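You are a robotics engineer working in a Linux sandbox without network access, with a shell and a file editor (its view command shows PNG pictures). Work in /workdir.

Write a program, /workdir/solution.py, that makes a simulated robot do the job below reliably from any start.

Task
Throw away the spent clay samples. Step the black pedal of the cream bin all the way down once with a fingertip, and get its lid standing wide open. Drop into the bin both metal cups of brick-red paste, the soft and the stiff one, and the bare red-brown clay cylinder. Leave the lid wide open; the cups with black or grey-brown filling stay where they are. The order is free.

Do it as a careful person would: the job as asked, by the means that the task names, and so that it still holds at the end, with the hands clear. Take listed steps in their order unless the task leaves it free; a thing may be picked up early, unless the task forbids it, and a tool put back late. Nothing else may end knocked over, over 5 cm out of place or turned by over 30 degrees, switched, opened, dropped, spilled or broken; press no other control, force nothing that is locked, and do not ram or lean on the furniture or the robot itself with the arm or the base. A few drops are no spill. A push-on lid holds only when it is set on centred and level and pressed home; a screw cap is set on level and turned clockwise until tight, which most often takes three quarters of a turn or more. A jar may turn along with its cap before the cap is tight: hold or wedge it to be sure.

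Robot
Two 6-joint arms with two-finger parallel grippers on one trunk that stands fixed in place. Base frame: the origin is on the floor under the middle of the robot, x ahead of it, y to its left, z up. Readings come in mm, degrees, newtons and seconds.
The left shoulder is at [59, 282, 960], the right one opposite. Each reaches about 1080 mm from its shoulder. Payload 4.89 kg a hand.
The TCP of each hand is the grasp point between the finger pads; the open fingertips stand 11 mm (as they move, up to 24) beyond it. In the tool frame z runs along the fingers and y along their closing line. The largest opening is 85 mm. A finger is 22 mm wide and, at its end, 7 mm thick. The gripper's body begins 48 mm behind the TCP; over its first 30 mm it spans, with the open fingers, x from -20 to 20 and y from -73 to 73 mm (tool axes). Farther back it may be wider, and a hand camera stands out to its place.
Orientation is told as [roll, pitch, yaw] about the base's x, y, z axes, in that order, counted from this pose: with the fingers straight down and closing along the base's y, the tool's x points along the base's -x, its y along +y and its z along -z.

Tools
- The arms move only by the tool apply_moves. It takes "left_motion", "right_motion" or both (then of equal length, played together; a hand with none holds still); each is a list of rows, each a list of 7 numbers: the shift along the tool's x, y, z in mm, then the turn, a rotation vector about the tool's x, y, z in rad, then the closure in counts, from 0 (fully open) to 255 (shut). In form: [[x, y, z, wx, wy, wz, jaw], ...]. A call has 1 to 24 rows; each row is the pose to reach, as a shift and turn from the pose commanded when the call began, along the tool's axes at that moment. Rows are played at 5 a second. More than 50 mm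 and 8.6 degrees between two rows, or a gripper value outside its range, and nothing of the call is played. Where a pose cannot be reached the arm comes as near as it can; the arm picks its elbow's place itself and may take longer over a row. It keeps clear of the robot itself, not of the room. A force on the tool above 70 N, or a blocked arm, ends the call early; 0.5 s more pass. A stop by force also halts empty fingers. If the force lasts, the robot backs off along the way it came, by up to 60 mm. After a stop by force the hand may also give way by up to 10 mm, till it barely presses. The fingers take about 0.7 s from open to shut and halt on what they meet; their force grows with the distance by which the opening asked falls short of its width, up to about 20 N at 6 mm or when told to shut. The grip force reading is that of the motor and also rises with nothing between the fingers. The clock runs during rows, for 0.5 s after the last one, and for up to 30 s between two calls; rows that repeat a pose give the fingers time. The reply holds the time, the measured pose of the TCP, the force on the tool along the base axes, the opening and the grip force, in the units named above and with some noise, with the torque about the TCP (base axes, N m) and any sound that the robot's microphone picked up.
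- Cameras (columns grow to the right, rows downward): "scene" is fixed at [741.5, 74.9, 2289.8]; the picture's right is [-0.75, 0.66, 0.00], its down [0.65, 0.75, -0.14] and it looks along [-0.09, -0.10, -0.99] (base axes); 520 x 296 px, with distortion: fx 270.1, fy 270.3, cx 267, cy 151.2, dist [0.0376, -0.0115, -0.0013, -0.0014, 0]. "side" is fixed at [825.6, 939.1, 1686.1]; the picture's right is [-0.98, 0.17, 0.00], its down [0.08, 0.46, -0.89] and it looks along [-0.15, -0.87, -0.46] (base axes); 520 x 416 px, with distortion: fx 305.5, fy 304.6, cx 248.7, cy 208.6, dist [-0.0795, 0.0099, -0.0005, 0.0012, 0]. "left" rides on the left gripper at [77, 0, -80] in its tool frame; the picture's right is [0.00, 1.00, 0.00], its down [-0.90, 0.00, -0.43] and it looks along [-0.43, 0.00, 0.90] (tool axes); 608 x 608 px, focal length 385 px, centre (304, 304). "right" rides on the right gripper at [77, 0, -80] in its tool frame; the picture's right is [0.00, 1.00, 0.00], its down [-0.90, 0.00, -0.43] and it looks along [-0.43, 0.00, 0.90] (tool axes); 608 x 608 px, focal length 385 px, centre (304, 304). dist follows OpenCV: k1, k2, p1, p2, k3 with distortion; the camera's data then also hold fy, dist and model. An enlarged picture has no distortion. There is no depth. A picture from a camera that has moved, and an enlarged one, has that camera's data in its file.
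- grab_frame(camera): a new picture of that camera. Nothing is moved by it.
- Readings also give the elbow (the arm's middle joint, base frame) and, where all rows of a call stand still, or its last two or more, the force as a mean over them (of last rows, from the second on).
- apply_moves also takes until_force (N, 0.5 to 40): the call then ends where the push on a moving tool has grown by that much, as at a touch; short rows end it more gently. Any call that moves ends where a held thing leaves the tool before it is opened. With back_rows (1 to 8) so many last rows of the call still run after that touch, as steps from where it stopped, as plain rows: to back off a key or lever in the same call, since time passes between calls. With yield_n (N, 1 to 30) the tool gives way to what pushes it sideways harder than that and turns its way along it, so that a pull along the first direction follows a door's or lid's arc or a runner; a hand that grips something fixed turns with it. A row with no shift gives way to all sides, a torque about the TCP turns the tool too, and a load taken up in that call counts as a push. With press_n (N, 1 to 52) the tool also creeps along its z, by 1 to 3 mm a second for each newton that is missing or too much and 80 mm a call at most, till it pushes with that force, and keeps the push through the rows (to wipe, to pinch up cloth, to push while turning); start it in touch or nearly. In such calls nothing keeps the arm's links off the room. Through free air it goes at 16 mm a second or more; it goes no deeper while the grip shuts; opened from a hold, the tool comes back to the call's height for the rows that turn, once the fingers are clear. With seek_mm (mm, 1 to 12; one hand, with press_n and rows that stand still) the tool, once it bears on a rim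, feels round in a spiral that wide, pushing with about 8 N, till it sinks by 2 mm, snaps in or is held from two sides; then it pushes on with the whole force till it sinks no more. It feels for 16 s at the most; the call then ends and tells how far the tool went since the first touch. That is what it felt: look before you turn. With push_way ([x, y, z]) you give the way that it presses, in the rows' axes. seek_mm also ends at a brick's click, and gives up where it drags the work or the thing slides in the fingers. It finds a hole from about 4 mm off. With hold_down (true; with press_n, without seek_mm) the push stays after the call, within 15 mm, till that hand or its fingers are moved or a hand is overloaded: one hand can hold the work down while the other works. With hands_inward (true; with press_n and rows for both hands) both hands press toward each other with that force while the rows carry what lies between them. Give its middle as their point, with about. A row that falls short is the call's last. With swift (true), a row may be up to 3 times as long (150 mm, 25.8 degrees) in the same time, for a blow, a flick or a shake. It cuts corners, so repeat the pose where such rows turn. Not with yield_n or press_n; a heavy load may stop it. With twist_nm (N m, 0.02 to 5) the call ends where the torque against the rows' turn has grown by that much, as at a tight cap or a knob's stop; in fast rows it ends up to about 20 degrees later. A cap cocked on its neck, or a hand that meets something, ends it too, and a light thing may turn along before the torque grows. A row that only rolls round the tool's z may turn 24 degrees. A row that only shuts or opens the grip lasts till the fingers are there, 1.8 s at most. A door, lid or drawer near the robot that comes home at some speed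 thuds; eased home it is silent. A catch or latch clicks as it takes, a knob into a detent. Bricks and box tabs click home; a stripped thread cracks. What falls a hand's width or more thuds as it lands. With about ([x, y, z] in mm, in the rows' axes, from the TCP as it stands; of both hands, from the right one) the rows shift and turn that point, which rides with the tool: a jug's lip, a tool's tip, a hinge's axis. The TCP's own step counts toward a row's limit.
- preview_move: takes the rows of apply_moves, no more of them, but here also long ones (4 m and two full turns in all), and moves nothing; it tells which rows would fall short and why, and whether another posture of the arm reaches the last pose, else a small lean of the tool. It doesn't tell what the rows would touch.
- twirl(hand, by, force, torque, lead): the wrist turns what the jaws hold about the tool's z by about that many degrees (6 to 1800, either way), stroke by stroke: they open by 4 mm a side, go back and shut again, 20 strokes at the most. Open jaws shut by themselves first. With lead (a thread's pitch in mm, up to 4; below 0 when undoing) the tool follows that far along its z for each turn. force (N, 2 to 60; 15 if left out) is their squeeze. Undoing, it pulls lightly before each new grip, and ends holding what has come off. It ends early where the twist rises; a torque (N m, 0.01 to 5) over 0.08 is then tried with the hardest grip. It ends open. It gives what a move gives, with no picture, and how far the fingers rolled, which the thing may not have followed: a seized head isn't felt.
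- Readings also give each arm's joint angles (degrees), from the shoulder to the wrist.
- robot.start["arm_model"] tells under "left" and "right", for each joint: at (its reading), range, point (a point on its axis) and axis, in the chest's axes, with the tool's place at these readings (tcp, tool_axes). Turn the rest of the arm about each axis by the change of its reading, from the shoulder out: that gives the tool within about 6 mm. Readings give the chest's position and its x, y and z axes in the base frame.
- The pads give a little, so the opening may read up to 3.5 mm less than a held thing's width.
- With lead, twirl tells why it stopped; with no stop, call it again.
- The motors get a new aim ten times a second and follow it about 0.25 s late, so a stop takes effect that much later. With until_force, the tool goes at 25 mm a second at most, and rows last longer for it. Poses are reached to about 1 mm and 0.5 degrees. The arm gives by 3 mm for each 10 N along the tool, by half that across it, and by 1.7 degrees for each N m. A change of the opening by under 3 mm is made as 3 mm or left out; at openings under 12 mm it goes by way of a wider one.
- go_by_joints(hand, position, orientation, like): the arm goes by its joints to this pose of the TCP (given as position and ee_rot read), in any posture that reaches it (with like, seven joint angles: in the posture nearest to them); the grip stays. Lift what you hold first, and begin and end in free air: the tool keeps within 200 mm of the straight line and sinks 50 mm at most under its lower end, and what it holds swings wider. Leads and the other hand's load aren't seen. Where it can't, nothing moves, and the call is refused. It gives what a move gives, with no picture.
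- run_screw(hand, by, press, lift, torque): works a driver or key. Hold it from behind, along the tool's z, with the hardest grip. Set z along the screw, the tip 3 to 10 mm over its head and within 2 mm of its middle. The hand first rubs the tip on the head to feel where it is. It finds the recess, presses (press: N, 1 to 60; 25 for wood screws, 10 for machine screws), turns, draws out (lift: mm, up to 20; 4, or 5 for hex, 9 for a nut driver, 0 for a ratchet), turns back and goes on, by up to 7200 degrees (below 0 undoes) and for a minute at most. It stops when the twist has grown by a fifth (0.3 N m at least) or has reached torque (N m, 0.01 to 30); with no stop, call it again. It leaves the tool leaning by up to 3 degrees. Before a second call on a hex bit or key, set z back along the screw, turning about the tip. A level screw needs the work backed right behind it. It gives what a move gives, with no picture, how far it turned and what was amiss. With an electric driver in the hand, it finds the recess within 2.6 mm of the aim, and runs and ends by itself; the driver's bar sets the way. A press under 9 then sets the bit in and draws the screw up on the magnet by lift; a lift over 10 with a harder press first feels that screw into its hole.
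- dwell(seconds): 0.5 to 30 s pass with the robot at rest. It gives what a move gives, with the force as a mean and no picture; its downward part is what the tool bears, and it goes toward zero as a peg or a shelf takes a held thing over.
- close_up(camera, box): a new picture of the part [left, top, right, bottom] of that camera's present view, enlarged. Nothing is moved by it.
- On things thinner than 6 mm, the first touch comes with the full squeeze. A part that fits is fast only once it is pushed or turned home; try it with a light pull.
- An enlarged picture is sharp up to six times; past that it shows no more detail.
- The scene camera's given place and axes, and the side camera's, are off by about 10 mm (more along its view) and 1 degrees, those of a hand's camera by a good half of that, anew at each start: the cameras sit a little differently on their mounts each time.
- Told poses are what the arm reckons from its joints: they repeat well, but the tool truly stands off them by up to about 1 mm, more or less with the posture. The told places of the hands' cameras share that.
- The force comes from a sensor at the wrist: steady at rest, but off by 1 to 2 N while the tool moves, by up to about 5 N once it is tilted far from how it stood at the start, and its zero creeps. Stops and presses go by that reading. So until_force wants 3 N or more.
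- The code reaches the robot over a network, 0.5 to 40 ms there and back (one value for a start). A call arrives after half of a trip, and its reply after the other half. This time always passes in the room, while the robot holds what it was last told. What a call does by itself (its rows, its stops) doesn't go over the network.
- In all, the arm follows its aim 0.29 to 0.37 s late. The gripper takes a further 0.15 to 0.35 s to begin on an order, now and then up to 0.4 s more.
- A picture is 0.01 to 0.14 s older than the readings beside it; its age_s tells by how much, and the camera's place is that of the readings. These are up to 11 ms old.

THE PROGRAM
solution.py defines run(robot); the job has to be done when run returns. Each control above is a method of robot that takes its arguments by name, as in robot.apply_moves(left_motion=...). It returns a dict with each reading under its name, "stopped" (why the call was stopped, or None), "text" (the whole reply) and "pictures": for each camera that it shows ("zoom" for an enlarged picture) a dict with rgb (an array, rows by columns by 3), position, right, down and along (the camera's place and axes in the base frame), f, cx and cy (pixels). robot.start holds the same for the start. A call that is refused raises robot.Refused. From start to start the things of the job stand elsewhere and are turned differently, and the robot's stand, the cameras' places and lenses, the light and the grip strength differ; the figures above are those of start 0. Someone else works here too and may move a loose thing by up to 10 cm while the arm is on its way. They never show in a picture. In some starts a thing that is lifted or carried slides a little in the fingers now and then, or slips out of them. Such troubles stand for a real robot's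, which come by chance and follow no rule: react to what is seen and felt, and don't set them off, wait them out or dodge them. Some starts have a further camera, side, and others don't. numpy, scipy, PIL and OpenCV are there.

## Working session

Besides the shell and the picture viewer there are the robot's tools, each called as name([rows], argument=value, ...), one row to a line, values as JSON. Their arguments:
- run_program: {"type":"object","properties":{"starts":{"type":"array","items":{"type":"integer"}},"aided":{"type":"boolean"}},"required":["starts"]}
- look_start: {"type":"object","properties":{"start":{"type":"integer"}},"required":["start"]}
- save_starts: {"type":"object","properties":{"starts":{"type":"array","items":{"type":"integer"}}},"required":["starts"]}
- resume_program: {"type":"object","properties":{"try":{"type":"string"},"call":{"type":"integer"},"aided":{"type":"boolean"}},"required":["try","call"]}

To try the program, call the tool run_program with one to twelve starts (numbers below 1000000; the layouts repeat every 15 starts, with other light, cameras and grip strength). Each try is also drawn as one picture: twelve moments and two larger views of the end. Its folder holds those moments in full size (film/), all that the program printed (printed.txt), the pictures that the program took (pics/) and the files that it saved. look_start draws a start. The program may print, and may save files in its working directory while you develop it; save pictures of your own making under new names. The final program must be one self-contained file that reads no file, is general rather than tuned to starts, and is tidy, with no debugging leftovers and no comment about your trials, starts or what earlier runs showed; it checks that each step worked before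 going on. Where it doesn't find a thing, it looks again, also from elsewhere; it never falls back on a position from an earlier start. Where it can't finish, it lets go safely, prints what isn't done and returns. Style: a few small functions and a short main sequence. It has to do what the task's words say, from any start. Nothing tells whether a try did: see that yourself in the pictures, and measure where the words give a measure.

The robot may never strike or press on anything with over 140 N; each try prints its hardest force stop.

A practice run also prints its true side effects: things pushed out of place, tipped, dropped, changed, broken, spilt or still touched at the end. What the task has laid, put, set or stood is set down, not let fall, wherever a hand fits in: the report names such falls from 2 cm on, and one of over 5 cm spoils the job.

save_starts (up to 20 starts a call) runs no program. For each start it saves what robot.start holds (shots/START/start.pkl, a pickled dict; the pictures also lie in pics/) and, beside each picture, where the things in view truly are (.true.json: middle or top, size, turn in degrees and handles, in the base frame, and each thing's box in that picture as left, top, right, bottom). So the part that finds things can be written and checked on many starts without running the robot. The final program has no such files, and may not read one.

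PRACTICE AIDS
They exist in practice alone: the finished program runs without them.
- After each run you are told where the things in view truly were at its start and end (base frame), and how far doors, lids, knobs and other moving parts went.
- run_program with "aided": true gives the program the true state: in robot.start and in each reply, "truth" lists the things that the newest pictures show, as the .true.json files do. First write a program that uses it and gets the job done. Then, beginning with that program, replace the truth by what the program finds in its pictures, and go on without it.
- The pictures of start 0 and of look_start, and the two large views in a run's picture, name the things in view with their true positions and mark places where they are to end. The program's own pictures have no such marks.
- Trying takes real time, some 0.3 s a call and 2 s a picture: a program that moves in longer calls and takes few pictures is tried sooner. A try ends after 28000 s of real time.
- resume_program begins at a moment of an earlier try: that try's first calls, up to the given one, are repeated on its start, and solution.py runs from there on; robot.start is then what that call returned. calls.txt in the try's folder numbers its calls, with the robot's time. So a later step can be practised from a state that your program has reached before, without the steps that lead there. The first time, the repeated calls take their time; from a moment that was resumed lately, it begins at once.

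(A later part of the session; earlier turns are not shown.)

```bash
cd /workdir && ls -la . dev runs && cat dev/core.py
```

```text
.:
total 48
drwxr-xr-x   7 agent agent  4096 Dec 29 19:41 .
drwxr-xr-x  22 root  root   4096 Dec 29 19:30 ..
drwxr-xr-x   2 agent agent  4096 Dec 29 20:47 dev
drwxr-xr-x   2 agent agent  4096 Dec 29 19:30 pics
drwxr-xr-x  27 agent agent  4096 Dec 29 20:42 runs
drwxr-xr-x 102 agent agent  4096 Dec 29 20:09 shots
-rw-r--r--   1 agent agent 18357 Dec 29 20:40 solution.py
drwxr-xr-x   3 agent agent  4096 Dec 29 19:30 start0

dev:
total 19400
drwxr-xr-x 2 agent agent    4096 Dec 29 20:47 .
drwxr-xr-x 7 agent agent    4096 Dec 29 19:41 ..
-rw-r--r-- 1 agent agent     748 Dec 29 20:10 a.py
-rw-r--r-- 1 agent agent    5043 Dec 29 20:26 aided.py
-rw-r--r-- 1 agent agent    1800 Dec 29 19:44 base.py
-rw-r--r-- 1 agent agent    1331 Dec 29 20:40 collect.py
-rw-r--r-- 1 agent agent   16322 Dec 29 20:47 core.py
-rw-r--r-- 1 agent agent     712 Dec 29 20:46 dbg.py
-rw-r--r-- 1 agent agent    1479 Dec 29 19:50 geo.py
-rw-r--r-- 1 agent agent     978 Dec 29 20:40 head.py
-rw-r--r-- 1 agent agent     709 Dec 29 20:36 logs.py
-rw-r--r-- 1 agent agent 3263422 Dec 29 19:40 m_left.png
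-rw-r--r-- 1 agent agent 3048504 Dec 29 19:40 m_right.png
-rw-r--r-- 1 agent agent 3827307 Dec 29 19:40 m_scene.png
-rw-r--r-- 1 agent agent 5029818 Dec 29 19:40 m_side.png
-rw-r--r-- 1 agent agent     840 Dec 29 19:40 mont.py
-rw-r--r-- 1 agent agent    1003 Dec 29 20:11 plan_test.py
-rw-r--r-- 1 agent agent    1879 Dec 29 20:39 route_test.py
-rw-r--r-- 1 agent agent     771 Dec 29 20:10 shots.py
-rw-r--r-- 1 agent agent  737417 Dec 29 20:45 t.png
-rw-r--r-- 1 agent agent 3853246 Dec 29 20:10 t2.png
-rw-r--r-- 1 agent agent     648 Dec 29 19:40 table.py
-rw-r--r-- 1 agent agent     484 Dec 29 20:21 viewlog.py
-rw-r--r-- 1 agent agent    4563 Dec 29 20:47 vision.py

runs:
total 108
drwxr-xr-x 27 agent agent 4096 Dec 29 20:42 .
drwxr-xr-x  7 agent agent 4096 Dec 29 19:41 ..
drwxr-xr-x  4 agent agent 4096 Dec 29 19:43 002_start0
drwxr-xr-x  4 agent agent 4096 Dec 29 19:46 003_start0
drwxr-xr-x  4 agent agent 4096 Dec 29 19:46 003_start1
drwxr-xr-x  4 agent agent 4096 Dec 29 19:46 003_start5
drwxr-xr-x  4 agent agent 4096 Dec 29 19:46 003_start6
drwxr-xr-x  4 agent agent 4096 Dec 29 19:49 004_start0
drwxr-xr-x  4 agent agent 4096 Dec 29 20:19 009_start0
drwxr-xr-x  4 agent agent 4096 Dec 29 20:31 010_start16
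drwxr-xr-x  4 agent agent 4096 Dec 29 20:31 010_start17
drwxr-xr-x  4 agent agent 4096 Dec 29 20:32 010_start18
drwxr-xr-x  4 agent agent 4096 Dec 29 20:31 010_start20
drwxr-xr-x  4 agent agent 4096 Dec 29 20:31 010_start23
drwxr-xr-x  4 agent agent 4096 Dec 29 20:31 010_start24
drwxr-xr-x  4 agent agent 4096 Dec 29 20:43 011_start137
drwxr-xr-x  4 agent agent 4096 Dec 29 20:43 011_start138
drwxr-xr-x  4 agent agent 4096 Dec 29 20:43 011_start23
drwxr-xr-x  4 agent agent 4096 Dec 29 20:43 011_start30
drwxr-xr-x  4 agent agent 4096 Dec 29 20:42 011_start32
drwxr-xr-x  4 agent agent 4096 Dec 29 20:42 011_start33
drwxr-xr-x  4 agent agent 4096 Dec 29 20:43 011_start39
drwxr-xr-x  4 agent agent 4096 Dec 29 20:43 011_start48
drwxr-xr-x  4 agent agent 4096 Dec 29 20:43 011_start49
drwxr-xr-x  4 agent agent 4096 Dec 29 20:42 011_start57
drwxr-xr-x  4 agent agent 4096 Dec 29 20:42 011_start70
drwxr-xr-x  4 agent agent 4096 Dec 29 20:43 011_start92
"""Opens the pedal bin and drops the two cups of brick-red paste and the clay core into it.

Lengths are in mm and angles in degrees, in the base frame. A pose is a 4 x 4 matrix.
"""
import itertools
from collections import namedtuple

import cv2
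import numpy as np
from scipy import ndimage, optimize
from scipy.spatial.transform import Rotation

UP = np.array([0.0, 0.0, 1.0])
BENCH = 870.0
BIN_RADIUS, RIM, LID_TOP = 123.0, BENCH + 347, BENCH + 380
PEDAL_TOP, PEDAL_REACH, PEDAL_STROKE = BENCH + 44, 158.0, 26.0
LID_AJAR, LID_WIDE = 68.0, 94.0
SIDE = {'left': 1, 'right': -1}
OPEN, SHUT = 0, 255
TIP = 24.0
CAMERA, CAMERA_SLANT = np.array([77.0, 0, -80]), 25.5
CAMERA_AXES = np.array([[0, 1, 0], [-0.903, 0, -0.429], [-0.429, 0, 0.903]])
WALL_FOOT = BENCH + 26
PEDAL_BACK, PEDAL_HALF = 129.0, 50.0
ROOMY = 20.0


class GiveUp(Exception):
    """A step of the job cannot be finished."""


# ---------------------------------------------------------------- geometry

def level(heading):
    """Horizontal unit vectors with these headings."""
    angle = np.radians(heading)
    return np.stack([np.cos(angle), np.sin(angle), np.zeros_like(angle)], -1)


def heading_of(vector):
    return np.degrees(np.arctan2(vector[..., 1], vector[..., 0]))


def length(vectors):
    return np.linalg.norm(vectors, axis=-1)


def grid(*ranges):
    """All combinations of the ranges, one array for each range."""
    return np.array(list(itertools.product(*ranges)), float).T


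def tool_pose(point, heading, tilt, lean=0.0):
    """Tool at the point, its fingers tilted from straight down toward the heading."""
    angles = np.stack(np.broadcast_arrays(lean, np.negative(tilt), heading), -1)
    turn = Rotation.from_euler('xyz', angles, degrees=True).as_matrix() * [-1, 1, -1]
    pose = np.zeros(np.broadcast_shapes(turn.shape[:-2], np.shape(point)[:-1]) + (4, 4))
    pose[..., :3, :3], pose[..., :3, 3], pose[..., 3, 3] = turn, point, 1
    return pose


def shifted(pose, by=0.0, own=(0, 0, 0)):
    """The pose moved along the base's axes and along its own."""
    pose = pose.copy()
    pose[..., :3, 3] += by + np.einsum('...ij,...j->...i', pose[..., :3, :3], own)
    return pose


def between(start, end, shares):
    """Poses at these shares of the straight way from start to end."""
    step = np.linalg.inv(start) @ end
    turn = Rotation.from_matrix(step[..., :3, :3].reshape(-1, 3, 3)).as_rotvec()
    turns = Rotation.from_rotvec(np.multiply.outer(shares, turn).reshape(-1, 3)).as_matrix()
    part = np.repeat(step[None], len(shares), 0)
    part[..., :3, :3] = turns.reshape(part.shape[:-2] + (3, 3))
    part[..., :3, 3] = np.multiply.outer(shares, step[..., :3, 3])
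    return start @ part


# ---------------------------------------------------------------- the robot's shape and the room's

def reach_ahead(opening):
    """How far the fingertips stand beyond the TCP."""
    return TIP - 13 * (opening / 85) ** 2


def hand_balls(opening):
    """Balls (x, y, z, radius) in the tool frame that cover the hand, fingertips first."""
    half, ahead = opening / 2, reach_ahead(opening)
    fingers = [(half + 3, ahead - 9, 9), (half + 5, ahead - 28, 11), (half + 16 + 12 * (1 - opening / 85), -33, 16),
               (48 + opening / 12, -58, 17), (30 + opening / 3, -80, 17)]
    return np.array([(0, side * y, z, r) for y, z, r in fingers for side in (-1, 1)]
                    + [(0, 0, -75, 32), (82, 0, -95, 22), (55, 0, -110, 14), (-40, 0, -98, 28), (0, 0, -125, 42),
                       (0, 0, -165, 42), (0, 0, -205, 44), (0, 0, -242, 46), (0, 0, -272, 46)])


def arm_balls(hand, poses, opening):
    """Centres and radii of balls that cover hand and arm, and how far the poses are within reach."""
    upper, fore, offset, side = 425.0, 392.0, 134.0, SIDE[hand]
    base = np.array([60.0, 420.0 * side, 960.0])
    wrist = poses[..., :3, 3] - 242 * poses[..., :3, 2]
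    swing = np.degrees(np.arcsin(offset / np.maximum(length((wrist - base)[..., :2]), offset)))
    across = level(heading_of(wrist - base) + side * swing + 90)
    link = np.cross(poses[..., :3, 2], across)
    unlocked = np.maximum(length(link), 1e-6)
    link = link / unlocked[..., None]
    shoulder, bend, out = base - side * offset * across, wrist - 100 * link, side * 127 * across
    span = length(bend - shoulder)[..., None]
    line, along = (bend - shoulder) / span, (upper ** 2 - fore ** 2 + span ** 2) / (2 * span)
    elbow = shoulder + along * line + np.sqrt(np.maximum(upper ** 2 - along ** 2, 0)) * np.cross(line, across)
    limbs = [(shoulder, elbow, 6, 66), (elbow + out, bend + out, 7, 60), (bend + 1.15 * out, bend - 20 * link, 3, 52),
             (bend + 45 * link, wrist, 1, 46)]
    limbs = [(a + (b - a) * share, r) for a, b, count, r in limbs for share in np.linspace(0, 1, count)]
    own = hand_balls(opening)
    centres = poses[..., None, :3, 3] + own[:, :3] @ np.swapaxes(poses[..., :3, :3], -1, -2)
    centres = np.concatenate([centres, np.stack([c for c, _ in limbs], -2)], -2)
    roll = np.degrees(np.arccos(np.clip(-np.sum(link * poses[..., :3, 0], -1), -1, 1)))
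    reach = np.min([808 - span[..., 0], span[..., 0] - 280, 200 * (unlocked - 0.4), 160 - roll,
                    length(elbow[..., :2] - [-120, 0]) - 260], 0)
    return centres, np.concatenate([own[:, 3], [r for _, r in limbs]]), reach


def outside(aside, above):
    """Distance to an upright prism from the distances to its wall and its top."""
    return np.where((aside > 0) & (above > 0), np.hypot(aside, above), np.maximum(aside, above))


class Room:
    """What is known of the bin and of everything else that the arms must keep off."""

    def __init__(self):
        self.bin, self.facing, self.lid = None, None, 0.0
        self.posts, self.machines = [], None

    def lid_frame(self, angle):
        """The hinge, and the lid's axes: toward its tab, along the hinge and out of its top."""
        front, turn = level(self.facing), np.radians(angle)
        ahead, top = front * np.cos(turn) + UP * np.sin(turn), UP * np.cos(turn) - front * np.sin(turn)
        return np.append(self.bin, RIM + 2) - BIN_RADIUS * front, np.array([ahead, np.cross(top, ahead), top])

    def to_lid(self, points, angle):
        hinge, axes = self.lid_frame(angle)
        local = (points - hinge) @ axes.T
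        disc = outside(length(local[..., :2] - [BIN_RADIUS, 0]) - 130, abs(local[..., 2] - 13) - 18)
        return np.minimum(disc, length(np.maximum(abs(local - [258, 0, 2]) - [18, 42, 6], 0)))

    def distance(self, points, lid=None):
        posts = self.posts + [(*self.bin, BIN_RADIUS + 5, RIM)]
        if self.facing is None:
            posts = posts + [(*self.bin, BIN_RADIUS + 32, LID_TOP)]
        gaps = [outside(length(points[..., :2] - [x, y]) - radius, points[..., 2] - top) for x, y, radius, top in posts]
        if self.facing is not None:
            gaps.append(self.to_lid(points, self.lid if lid is None else lid))
        if self.machines is not None:
            aside = self.machines(points)
            gaps += [outside(aside, points[..., 2] - BENCH - 165), outside(aside + 65, points[..., 2] - BENCH - 620)]
        return np.min(gaps + [points[..., 2] - BENCH + 12], 0)


# ---------------------------------------------------------------- moving

class Rig:
    """The robot, with its last readings and moves that are planned round the room."""

    def __init__(self, robot):
        self.robot, self.reply, self.room = robot, robot.start, Room()
        self.jaw, self.laden = dict.fromkeys(SIDE, OPEN), dict.fromkeys(SIDE, False)

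    def read(self, hand, name):
        return np.array(self.reply[f'{hand}_{name}'], float)

    def pose(self, hand):
        roll, pitch, yaw = self.read(hand, 'ee_rot')
        return tool_pose(self.read(hand, 'position'), yaw, -pitch, roll)

    def clearance(self, hand, poses, opening=None, other_pose=None, lid=None, touching=False):
        """The least gap to room and other arm at each pose; below zero where it is out of reach."""
        opening = self.read(hand, 'width') if opening is None else opening
        centres, radii, reach = arm_balls(hand, poses, opening)
        if touching:
            centres, radii = centres[..., 4:, :], radii[4:]
        gaps = self.room.distance(centres, lid) - radii
        other = other_hand(hand)
        others, sizes, _ = arm_balls(other, self.pose(other) if other_pose is None else other_pose, 85)
        for centre, size in zip(others, sizes):
            gaps = np.minimum(gaps, length(centres - centre) - radii - size - 25)
        gap = np.minimum(gaps.min(-1), np.where(reach < 0, reach - ROOMY, np.inf))
        if self.laden[hand]:
            gap = np.minimum(gap, self.room.distance(poses[..., :3, 3]) - 45)
        return np.minimum(gap, ROOMY)

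    def play(self, hand, rows, **stops):
        rows = [[*map(float, row), self.jaw[hand]] for row in rows]
        self.reply = self.robot.apply_moves(**{f'{hand}_motion': rows}, **stops)
        return self.reply['stopped']

    def nudge(self, hand, by, speed, **stops):
        """Shifts the commanded pose, slowly and evenly. Returns why it was stopped, if it was."""
        count = int(np.clip(np.ceil(5 * length(by) / speed), 1, 24))
        step = np.append(by @ self.pose(hand)[:3, :3], [0, 0, 0])
        return self.play(hand, np.outer(np.linspace(0, 1, count + 1)[1:], step), **stops)

    def glide(self, hand, goal):
        """Goes straight to the goal, with a soft start and end."""
        for _ in range(5):
            step = np.linalg.inv(self.pose(hand)) @ goal
            step = np.append(step[:3, 3], Rotation.from_matrix(step[:3, :3]).as_rotvec())
            count = int(max(length(step[:3]) / 28, np.degrees(length(step[3:])) / 5)) + 3
            shares = (1 - np.cos(np.linspace(0, np.pi, min(count, 23) + 1)[1:])) / 2 * min(1, 23 / count)
            stopped = self.play(hand, np.outer(np.append(shares, shares[-1]), step))
            if stopped or length(self.pose(hand)[:3, 3] - goal[:3, 3]) < 4:
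                return stopped
        return 'the pose was not reached'

    def route(self, hand, goal):
        """The poses of a short clear way to the goal: straight, or by one or two turning points."""
        ends = np.array([self.pose(hand), goal])
        tight, places, dice = self.clearance(hand, ends) - 3, ends[:, :3, 3], np.random.default_rng(0)

        def clear(first, second, count=25):
            ways = between(first, second, np.linspace(0, 1, count))
            needed = (tight + length(ways[..., None, :3, 3] - places) / 8).min(-1)
            return (self.clearance(hand, ways) >= np.minimum(needed, ROOMY - 4)).all(0)

        if clear(*ends, 50):
            return [goal]
        for spread in (70, 120, 200):
            turns = shifted(between(*ends, np.clip(dice.uniform(-0.3, 1.3, 400), 0, 1)), dice.normal(0, spread, (400, 3)))
            out = length(turns[:, :2, 3])
            turns = turns[(turns[:, 2, 3] > places[:, 2].min()) & (out > 380) & (out < length(places[:, :2]).max())]
            turns = turns[clear(turns, turns, 1)]
            early, late = turns[clear(ends[0], turns)], turns[clear(turns, goal)]
            first, second = early.repeat(len(late), 0), np.tile(late, (len(early), 1, 1))
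            legs = length(first[:, :3, 3] - places[0]) + length(second[:, :3, 3] - places[1])
            middle = length(first[:, :3, 3] - second[:, :3, 3])
            order = np.argsort(legs + middle + 40 * (middle > 0))[:1000]
            for batch in np.array_split(order, 10) if len(order) >= 10 else []:
                for index in batch[clear(first[batch], second[batch])]:
                    return [first[index], second[index]][:1 + (middle[index] > 0)] + [goal]
        raise GiveUp(f'no clear way for the {hand} arm')

    def travel(self, hand, goal):
        """Goes to the goal by a clear way. Returns why it was stopped, if it was."""
        for pose in self.route(hand, goal):
            stopped = self.glide(hand, pose)
            if stopped:
                return stopped

    def grip(self, hand, jaw):
        self.jaw[hand] = jaw
        self.play(hand, np.zeros((4, 6)))
        return self.read(hand, 'width')


def other_hand(hand):
    return 'right' if hand == 'left' else 'left'


def rest_pose(hand):
    return tool_pose([330, 430 * SIDE[hand], 1300], 0, 0)


def best(score, *choices):
    index = np.argmax(score)
    return (score[index], *(choice[index] for choice in choices))


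# ---------------------------------------------------------------- choosing poses

def plan_step(rig, hand):
    """A pose with the shut fingertips on the pedal, leaning away from the bin."""
    room = rig.room
    swing, tilt = grid(range(-60, 61, 15), (25, 30, 35, 45))
    spot = np.append(room.bin, PEDAL_TOP) + PEDAL_REACH * level(room.facing)
    poses = shifted(tool_pose(spot, room.facing + 180 + swing, tilt), own=(-11, 0, -TIP))
    stroke = np.array([shifted(poses, z * UP) for z in (90, 0, -30)])
    gap = rig.clearance(hand, stroke, 0, rest_pose(other_hand(hand)), touching=True).min(0)
    return gap - abs(swing) / 15 - abs(tilt - 25) / 5, poses


def plan_push(rig, hand, other_pose):
    """A pose with the shut fingertips just before the raised lid, and the shift that tips it over."""
    room = rig.room
    height, aside, swing, tilt = grid((125, 150, 180), (-95, -75, -40, 0, 40, 75, 95), range(-90, 91, 15), (65, 80))
    hinge, axes = room.lid_frame(90)
    spot = hinge + np.outer(height, axes[0]) + np.outer(aside, axes[1])
    poses = shifted(tool_pose(spot, room.facing + 180 + swing, tilt), own=(0, 0, -TIP))
    ajar, wide = (np.outer(height / np.tan(np.radians(angle)), level(room.facing)) for angle in (LID_AJAR, LID_WIDE))
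    start, end = shifted(poses, ajar + 45 * level(room.facing)), shifted(poses, wide)
    gap = np.min([rig.clearance(hand, pose, 0, other_pose, lid, True) for pose, lid in (
        (start, LID_AJAR), (shifted(poses, ajar), LID_AJAR), (shifted(end, -15 * level(room.facing)), LID_WIDE))], 0)
    off = np.hypot(height - BIN_RADIUS, aside)
    return best(gap - abs(swing) / 30 - off / 20 - 50 * (off > 100) + (height - 180) / 12 - abs(tilt - 80) / 20, start, end)


def plan_opening(rig):
    """The hand for the pedal and its pose there, such that the other hand gets at the lid."""
    plans = []
    for hand in SIDE:
        scores, poses = plan_step(rig, hand)
        for index in np.argsort(-scores)[:4]:
            push = plan_push(rig, other_hand(hand), shifted(poses[index], -30 * UP))[0]
            plans.append((min(scores[index], push) + (scores[index] + push) / 10, hand, poses[index]))
    return max(plans, key=lambda plan: plan[0])


def plan_drop(rig, hand, tilt_held=35.0):
    room = rig.room
    x, y, swing, tilt = grid((-40, -20, 0, 20), (-40, -20, 0, 20, 40), range(-45, 46, 15), range(15, 76, 10))
    toward = heading_of(room.bin - [60, 282 * SIDE[hand]])
    spot = np.append(room.bin, RIM + 66) + np.outer(x, level(toward)) + np.outer(y, level(toward + 90))
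    poses = tool_pose(spot, toward + swing, tilt)
    gap = rig.clearance(hand, poses, 85, rest_pose(other_hand(hand)))
    off = np.hypot(x, y)
    return best(gap - off / 10 - 50 * (off > 46) - abs(tilt - tilt_held) / 10 - abs(swing) / 30, poses)


def hover(pose):
    return shifted(pose, 110 * UP, own=(0, 0, -30))


def plan_grasp(rig, hand, spot):
    toward = heading_of(spot[:2] - [60, 282 * SIDE[hand]])
    swing, tilt = grid(range(-90, 91, 10), range(0, 51, 5))
    poses = tool_pose(spot, toward + swing, tilt)
    gap = rig.clearance(hand, between(poses, hover(poses), np.linspace(0, 1, 5)), 85, rest_pose(other_hand(hand))).min(0)
    return best(gap - abs(tilt - 20) / 10 - abs(swing) / 30, poses)


def plan_look(rig, hand, target, heading, slope, distance):
    """A pose from which the hand's camera looks at the target, as nearly as it can in the way asked."""
    swing, steeper, farther = grid(range(-40, 41, 10), (-10, 0, 10, 20), (0.85, 1, 1.15, 1.3))
    poses = tool_pose(target, heading + swing, slope + steeper - CAMERA_SLANT)
    poses = shifted(poses, own=-CAMERA - np.outer(distance * farther, CAMERA_AXES[2]))
    gap = rig.clearance(hand, poses, 85, rest_pose(other_hand(hand)))
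    return best(gap - abs(swing) / 5 - abs(steeper) / 4 - 15 * abs(farther - 1), poses)
```

```bash
cd /workdir && cat dev/vision.py && cat dev/head.py && cat dev/logs.py && cat dev/shots.py
```

```text
# ---------------------------------------------------------------- seeing

class View:
    """A picture, freed of distortion, and the camera that took it."""

    def __init__(self, picture, offset=(0, 0, 0)):
        self.focal, self.centre = picture['f'], np.array([picture['cx'], picture['cy']])
        self.axes = np.array([picture[name] for name in ('right', 'down', 'along')], float)
        self.origin = picture['position'] + offset @ self.axes
        rgb = picture['rgb']
        if 'dist' in picture:
            lens = np.array([[self.focal, 0, self.centre[0]], [0, picture['fy'], self.centre[1]], [0, 0, 1]])
            rgb = cv2.undistort(rgb, lens, np.array(picture['dist']))
        self.red, self.green, self.blue = np.log(cv2.GaussianBlur(rgb / 1.0, (0, 0), 0.7) + 12).transpose(2, 0, 1)

    def pixels(self, points):
        local = (points - self.origin) @ self.axes.T
        return self.centre + self.focal * local[..., :2] / np.maximum(local[..., 2:], 1)

    def ground(self, pixels, height):
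        """Where the rays through these pixels come down to this height."""
        rays = (pixels - self.centre) / self.focal @ self.axes[:2] + self.axes[2]
        return self.origin + rays * (height - self.origin[2]) / np.minimum(rays[..., 2:], -0.01)

    def light(self, points):
        """The logarithm of the brightness at these points; not a number outside the picture."""
        return ndimage.map_coordinates(self.red, np.moveaxis(self.pixels(points)[..., ::-1], -1, 0), order=1, cval=np.nan)

    def edge(self, points, to_bright, widths):
        """From 0 to 1, how much of an outline shows as a step from dark to bright."""
        steps = [self.light(points + width * to_bright) - self.light(points - width * to_bright) for width in widths]
        return np.clip(np.nan_to_num(steps) / 0.6, -0.3, 1).mean((0, -1))


def search(score, guess, spans):
    """The best score and its parameters, from ever finer grids round the guess."""
    steps = grid(*[np.linspace(-span, span, 11) if span else [0] for span in spans]).T
    for scale in (1, 0.25, 0.06):
        trials = guess + scale * steps
        top, guess = best(score(trials), trials)
    return top, guess


def fit_fingers(view, opening):
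    """How well the half-open fingertips show against the bin, and the camera's offset on its mount."""
    half, ahead = opening / 2, reach_ahead(opening)
    outline = [((x, half, ahead), (0, -1, 0)) for x in (-8, -3, 3, 8)]
    outline += [((-11, half, ahead - back), (0, -1, 0)) for back in (5, 15)]
    outline += [((11, half + out, ahead), (0, 0, 1)) for out in (2, 3, 4, 5)]
    points, to_bright = np.concatenate([outline, np.multiply(outline, [1, -1, 1])]).transpose(1, 0, 2)
    to_base = CAMERA_AXES.T @ view.axes
    points = view.origin + (points - CAMERA) @ to_base
    return search(lambda offsets: view.edge(points - (offsets @ view.axes)[:, None], to_bright @ to_base, (2.5, 1, 0.3)),
                  np.zeros(3), (14, 14, 30))


def fit_wall(view, guess, span=50):
    """How well the foot and the sides of the bin's cream wall show near the guess, and its centre."""
    to_camera = view.origin[:2] - guess
    spread = np.degrees(np.arccos(BIN_RADIUS / length(to_camera)))
    outward = level(heading_of(to_camera) + spread * np.concatenate([np.linspace(-0.9, 0.9, 16), [-1] * 6, [1] * 6]))
    heights = np.concatenate([[0] * 16, *[np.linspace(25, 125, 6)] * 2])
    points, to_bright = BIN_RADIUS * outward + np.outer(heights, UP), np.where(heights[:, None] > 0, -outward, UP)
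    score, foot = search(lambda feet: view.edge(feet[:, None] + points, to_bright, (10, 4, 1.2)),
                         np.append(guess, WALL_FOOT), (span, span, 0))
    return score, foot[:2]


def fit_pedal(view, centre):
    """How well the pedal shows as a dark notch in the foot of the wall, and which way it points."""
    to_camera = view.origin[:2] - centre
    around = heading_of(to_camera) + np.degrees(np.arccos(BIN_RADIUS / length(to_camera))) * np.linspace(-0.85, 0.85, 150)
    wall = np.append(centre, WALL_FOOT + 8) + BIN_RADIUS * level(around)
    dark = np.clip(np.nan_to_num(view.light(wall + 24 * UP) - view.light(wall)) * 4 - 1, 0, 1)
    crossing = view.ground(view.pixels(wall), PEDAL_TOP) - np.append(centre, 0)
    headings = heading_of(to_camera) + np.arange(-80, 81)
    hidden = (level(headings) @ crossing.T > PEDAL_BACK - 9) & (abs(level(headings + 90) @ crossing.T) < PEDAL_HALF)
    return best(np.minimum(hidden, dark).sum(1) / np.maximum(np.maximum(hidden, dark).sum(1), 25), headings)

import pickle,time
LOG=[]
def truth(r): return {t['name']:t for t in r['truth']}
def snap(rig,tag,cam,box=None):
    r=rig.robot.grab_frame(camera=cam) if box is None else rig.robot.close_up(camera=cam,box=box)
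    LOG.append((tag,list(r['pictures'].values())[0],truth(r),{k:v for k,v in r.items() if k not in('pictures','truth')}))
    return truth(r)
def rep(rig,h,tag=''):
    r=rig.reply; T=truth(r)
    print(tag,r['t'],h,r[h+'_position'],r[h+'_ee_rot'],'F',r[h+'_wrist_force'],'w',r[h+'_width'],'stop',r['stopped'],{n:t['now'] for n,t in T.items() if n.startswith('pedal') and 'now' in t},[l for l in r['text'].split('\n') if 'heard' in l])
def go(rig,h,p):
    o=other_hand(h)
    st=rig.travel(h,p)
    if st: print('STOPPED',st)
    return st
def pix(p,P):
    d=P-p['position']; z=d@p['along']; return np.stack([p['cx']+p['f']*(d@p['right'])/z,p['cy']+p['f']*(d@p['down'])/z],-1)
def run(robot):
    try: job(robot)
    finally: pickle.dump(LOG,open('log.pkl','wb'))
import sys; sys.path.insert(0,'/workdir/dev')
from shots import *
def logs(pat='runs/*'):
    for d in sorted(glob.glob('/workdir/'+pat)):
        if os.path.exists(d+'/log.pkl'):
            yield os.path.basename(d),pickle.load(open(d+'/log.pkl','rb'))
def show(items,n=6,size=304,out='dev/t.png'):
    ims=[]
    for tag,im in items:
        if im.ndim==2: im=np.repeat(im[...,None],3,2)
        if im.dtype!=np.uint8: im=np.clip(im*255,0,255).astype(np.uint8)
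        im=im[:,:,::-1]; k=min(size/im.shape[1],size/im.shape[0]); im=cv2.resize(im,None,fx=k,fy=k,interpolation=cv2.INTER_AREA)
        cv2.putText(im,tag,(3,14),0,.45,(0,255,255),1); ims.append(im)
    cv2.imwrite('/workdir/'+out,tile(ims,n))
import pickle,json,glob,os,numpy as np,cv2
ALL=sorted(int(os.path.basename(p)) for p in glob.glob('/workdir/shots/*'))
def load(s):
    d=pickle.load(open(f'/workdir/shots/{s}/start.pkl','rb'))
    T={}
    for f in glob.glob(f'/workdir/shots/{s}/pics/*.true.json'):
        for t in json.load(open(f))['things']: T[t['name']]=t
    return d,T
def boxes(s,cam):
    return {t['name']:t.get('box') for t in json.load(open(f'/workdir/shots/{s}/pics/000_{cam}.true.json'))['things']}
def tile(ims,n):
    H=max(i.shape[0] for i in ims); W=max(i.shape[1] for i in ims)
    ims=[np.pad(i,((0,H-i.shape[0]),(0,W-i.shape[1]),(0,0))) for i in ims]
    while len(ims)%n: ims.append(np.zeros_like(ims[0]))
    return np.vstack([np.hstack(ims[i:i+n]) for i in range(0,len(ims),n)])
```

```bash
cd /workdir && cat dev/aided.py && cat dev/collect.py && cat dev/dbg.py
```

```text
import pickle,time
LOG=[]
def truth(r): return {t['name']:t for t in r['truth']}
def snap(rig,tag,cam,box=None):
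    r=rig.robot.grab_frame(camera=cam) if box is None else rig.robot.close_up(camera=cam,box=box)
    LOG.append((tag,list(r['pictures'].values())[0],truth(r),{k:v for k,v in r.items() if k not in('pictures','truth')}))
    return truth(r)
def rep(rig,h,tag=''):
    r=rig.reply; T=truth(r)
    print(tag,r['t'],h,r[h+'_position'],r[h+'_ee_rot'],'F',r[h+'_wrist_force'],'w',r[h+'_width'],'stop',r['stopped'],{n:t['now'] for n,t in T.items() if n.startswith('pedal') and 'now' in t},[l for l in r['text'].split('\n') if 'heard' in l])
def go(rig,h,p):
    o=other_hand(h)
    st=rig.travel(h,p)
    if st: print('STOPPED',st)
    return st
def pix(p,P):
    d=P-p['position']; z=d@p['along']; return np.stack([p['cx']+p['f']*(d@p['right'])/z,p['cy']+p['f']*(d@p['down'])/z],-1)
def run(robot):
    try: job(robot)
    finally: pickle.dump(LOG,open('log.pkl','wb'))
def job(robot):
    rig=Rig(robot); room=rig.room
    T=truth(robot.start)
    for c,p in robot.start['pictures'].items(): LOG.append(('start_'+c,p,T,{}))
    room.bin=np.array(T['pedal bin']['centre'][:2]); facing=T['pedal bin']['yaw']-90
    names=['stiff clay core','stiff paste cup','soft paste cup']
    room.posts=[(*T[n]['centre'][:2],T[n]['size'][0]/2,T[n]['foot_top_z'][1]) for n in names]
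    for h in SIDE: go(rig,h,rest_pose(h)); rep(rig,h,'rest')
    sc=robot.start['pictures']['scene']
    uv=pix(sc,np.array([[*(room.bin+d),z] for d in([200,0],[-200,0],[0,200],[0,-200]) for z in(900,1240)]))
    snap(rig,'scene','scene')
    snap(rig,'binzoom','scene',[int(x) for x in(*np.maximum(uv.min(0),0),*np.minimum(uv.max(0),[520,296]))])
    toward=heading_of(room.bin)
    for sw in(0,65,-65):
        hd=toward+sw
        plans=[(*plan_look(rig,h,np.append(room.bin,RIM-70)-BIN_RADIUS*level(hd),hd,45,350),h) for h in SIDE]
        s,p,h=max(plans,key=lambda x:x[0]); print('look',sw,h,s)
        if s<0: continue
        o=other_hand(h)
        if length(rig.pose(o)[:3,3]-rest_pose(o)[:3,3])>20: go(rig,o,rest_pose(o))
        go(rig,h,p); rep(rig,h,'look'); snap(rig,f'bin{sw}',h)
    go(rig,h,rest_pose(h))
    room.facing=facing
    s,h,p=plan_opening(rig); o=other_hand(h); print('opening',s,h)
    for x in SIDE:
        if length(rig.pose(x)[:3,3]-rest_pose(x)[:3,3])>20: go(rig,x,rest_pose(x))
    rig.jaw[h]=SHUT
    go(rig,h,shifted(p,130*UP+40*level(facing))); rep(rig,h,'above'); snap(rig,'pedal',h)
    rig.glide(h,shifted(p,15*UP)); rep(rig,h)
    st=rig.nudge(h,-30*UP,10,until_force=3); rep(rig,h,'touch')
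    rig.nudge(h,-24*UP,12); rep(rig,h,'down')
    for i in range(12):
        z=rig.read(h,'position')[2]
        rig.nudge(h,-2.5*UP,6); rep(rig,h,'more')
        if z-rig.read(h,'position')[2]<.8 and rig.read(h,'wrist_force')[2]>10: break
    room.lid=LID_AJAR
    s,a,b=plan_push(rig,o,rig.pose(h)); print('push',s)
    rig.jaw[o]=SHUT
    go(rig,o,a); rep(rig,o,'before push'); snap(rig,'ajar',o); snap(rig,'ajar_scene','scene')
    d=b[:3,3]-a[:3,3]
    for k in range(10):
        rig.nudge(o,d/10,25,until_force=4); rep(rig,o,f'push {k}')
    rig.glide(o,a); rep(rig,o,'back'); snap(rig,'wide',o); snap(rig,'wide_scene','scene')
    room.lid=LID_WIDE
    rig.jaw[o]=OPEN
    go(rig,o,rest_pose(o))
    rig.nudge(h,70*UP,30); rep(rig,h,'released')
    rig.glide(h,shifted(p,130*UP+40*level(facing)))
    rig.jaw[h]=OPEN
    go(rig,h,rest_pose(h))
    T.update(snap(rig,'scene2','scene'))
    h='left'
    todo=sorted(names,key=lambda n:length(np.array(T[n]['centre'][:2])-[60,282]))
    for n in todo[:]:
      for attempt in range(3):
        def posts(): return [(*T[m]['centre'][:2],T[m]['size'][0]/2,T[m]['foot_top_z'][1]) for m in todo if m!=n]
        for k in range(4):
            room.posts=posts()
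            c=np.array([*T[n]['centre'][:2],T[n]["foot_top_z"][1]-(20 if "core" in n else 16)])
            s,p=plan_grasp(rig,h,c); print(n,'grasp',s,c)
            go(rig,h,hover(p)); rep(rig,h,'hover'); T.update(snap(rig,'hover '+n,h))
            if length(np.array(T[n]['centre'][:2])-c[:2])<5: break
            print('MOVED',T[n])
        rig.glide(h,shifted(p,45*UP)); 
        rig.nudge(h,p[:3,3]-rig.pose(h)[:3,3],25,until_force=5); rep(rig,h,'down'); T.update(snap(rig,'around '+n,h))
        w=rig.grip(h,SHUT); rep(rig,h,'grip')
        st=rig.glide(h,hover(p)) ; rep(rig,h,'lifted'); snap(rig,'held '+n,h)
        rig.laden[h]=True
        if not st and w>20:
            s,q=plan_drop(rig,h); st=go(rig,h,q); rep(rig,h,'over'); snap(rig,'over '+n,h)
        rig.laden[h]=False
        rig.grip(h,OPEN); rep(rig,h,'let go')
        if not st and w>20: break
        print('TROUBLE',st,w); rig.reply=robot.dwell(seconds=3); T.update(snap(rig,'trouble',h)); go(rig,h,rest_pose(h)); T.update(snap(rig,'trouble_scene','scene')); print(T[n])
        if length(np.array(T[n]['centre'][:2])-room.bin)<120 or T[n]['centre'][2]<800: break
      todo.remove(n)
    go(rig,h,rest_pose(h)); snap(rig,'end','scene')

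def watch_pose(rig,hand):
    spot=np.array([330,430*SIDE[hand],1300.])
    return tool_pose(spot,heading_of(rig.room.bin-spot[:2]),25)
def job(robot):
    rig=Rig(robot); room=rig.room
    T=truth(robot.start)
    room.bin=np.array(T['pedal bin']['centre'][:2]); facing=T['pedal bin']['yaw']-90
    names=['stiff clay core','stiff paste cup','soft paste cup']
    room.posts=[(*T[n]['centre'][:2],T[n]['size'][0]/2,T[n]['foot_top_z'][1]) for n in names]
    for h in SIDE: go(rig,h,rest_pose(h))
    snap(rig,'scene','scene')
    toward=heading_of(room.bin)
    for h in SIDE:
        rig.grip(h,150); rep(rig,h,'half')
        for sw in(20,60):
            hd=toward-sw*SIDE[h]
            s,p=plan_look(rig,h,np.append(room.bin+np.random.uniform(-20,20,2),BENCH+90)-BIN_RADIUS*level(hd),hd,58,330); print('look',sw,h,s)
            if s<0: continue
            go(rig,h,p); rep(rig,h,'look'); snap(rig,f'look {h} {sw}',h); LOG[-1][3].update(rig.reply); LOG[-1][3].pop('truth')
        rig.grip(h,OPEN)
        go(rig,h,watch_pose(rig,h)); snap(rig,f'watch {h}',h)
    room.facing=facing
    s,h,p=plan_opening(rig); o=other_hand(h); print('opening',s,h)
    rig.grip(h,SHUT)
    go(rig,h,shifted(p,130*UP+40*level(facing))); rep(rig,h,'above'); snap(rig,'pedal '+h,h)
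    rig.glide(h,shifted(p,25*UP)); snap(rig,'pedal2 '+h,h)
import sys,warnings; sys.path.insert(0,'dev'); warnings.simplefilter('ignore')
from logs import *
exec(open('dev/core.py').read()+open('dev/vision.py').read())
np.set_printoptions(precision=1,suppress=True,linewidth=200)
rows=[]
for k,dd,c,fa,n in pickle.load(open('/tmp/V.pkl','rb')):
    v=View.__new__(View); v.__dict__=dd
    s,e=fit_wall(v,c+[17,-19]) if k!='pedal2' else fit_wall(v,c+[2,-1],8)
    sp,f=fit_pedal(v,e)
    rel=(fa-heading_of(v.origin[:2]-c)+180)%360-180
    rows.append((k,abs(round(rel)),n,round(s,2),round(length(e-c),1),round(sp,2),round((f-fa+180)%360-180,1)))
for k in('look','pedal','pedal2'):
    print(k,' | '.join(' '.join(map(str,r[1:2]+r[3:])) for r in sorted(rows) if r[0]==k))
```

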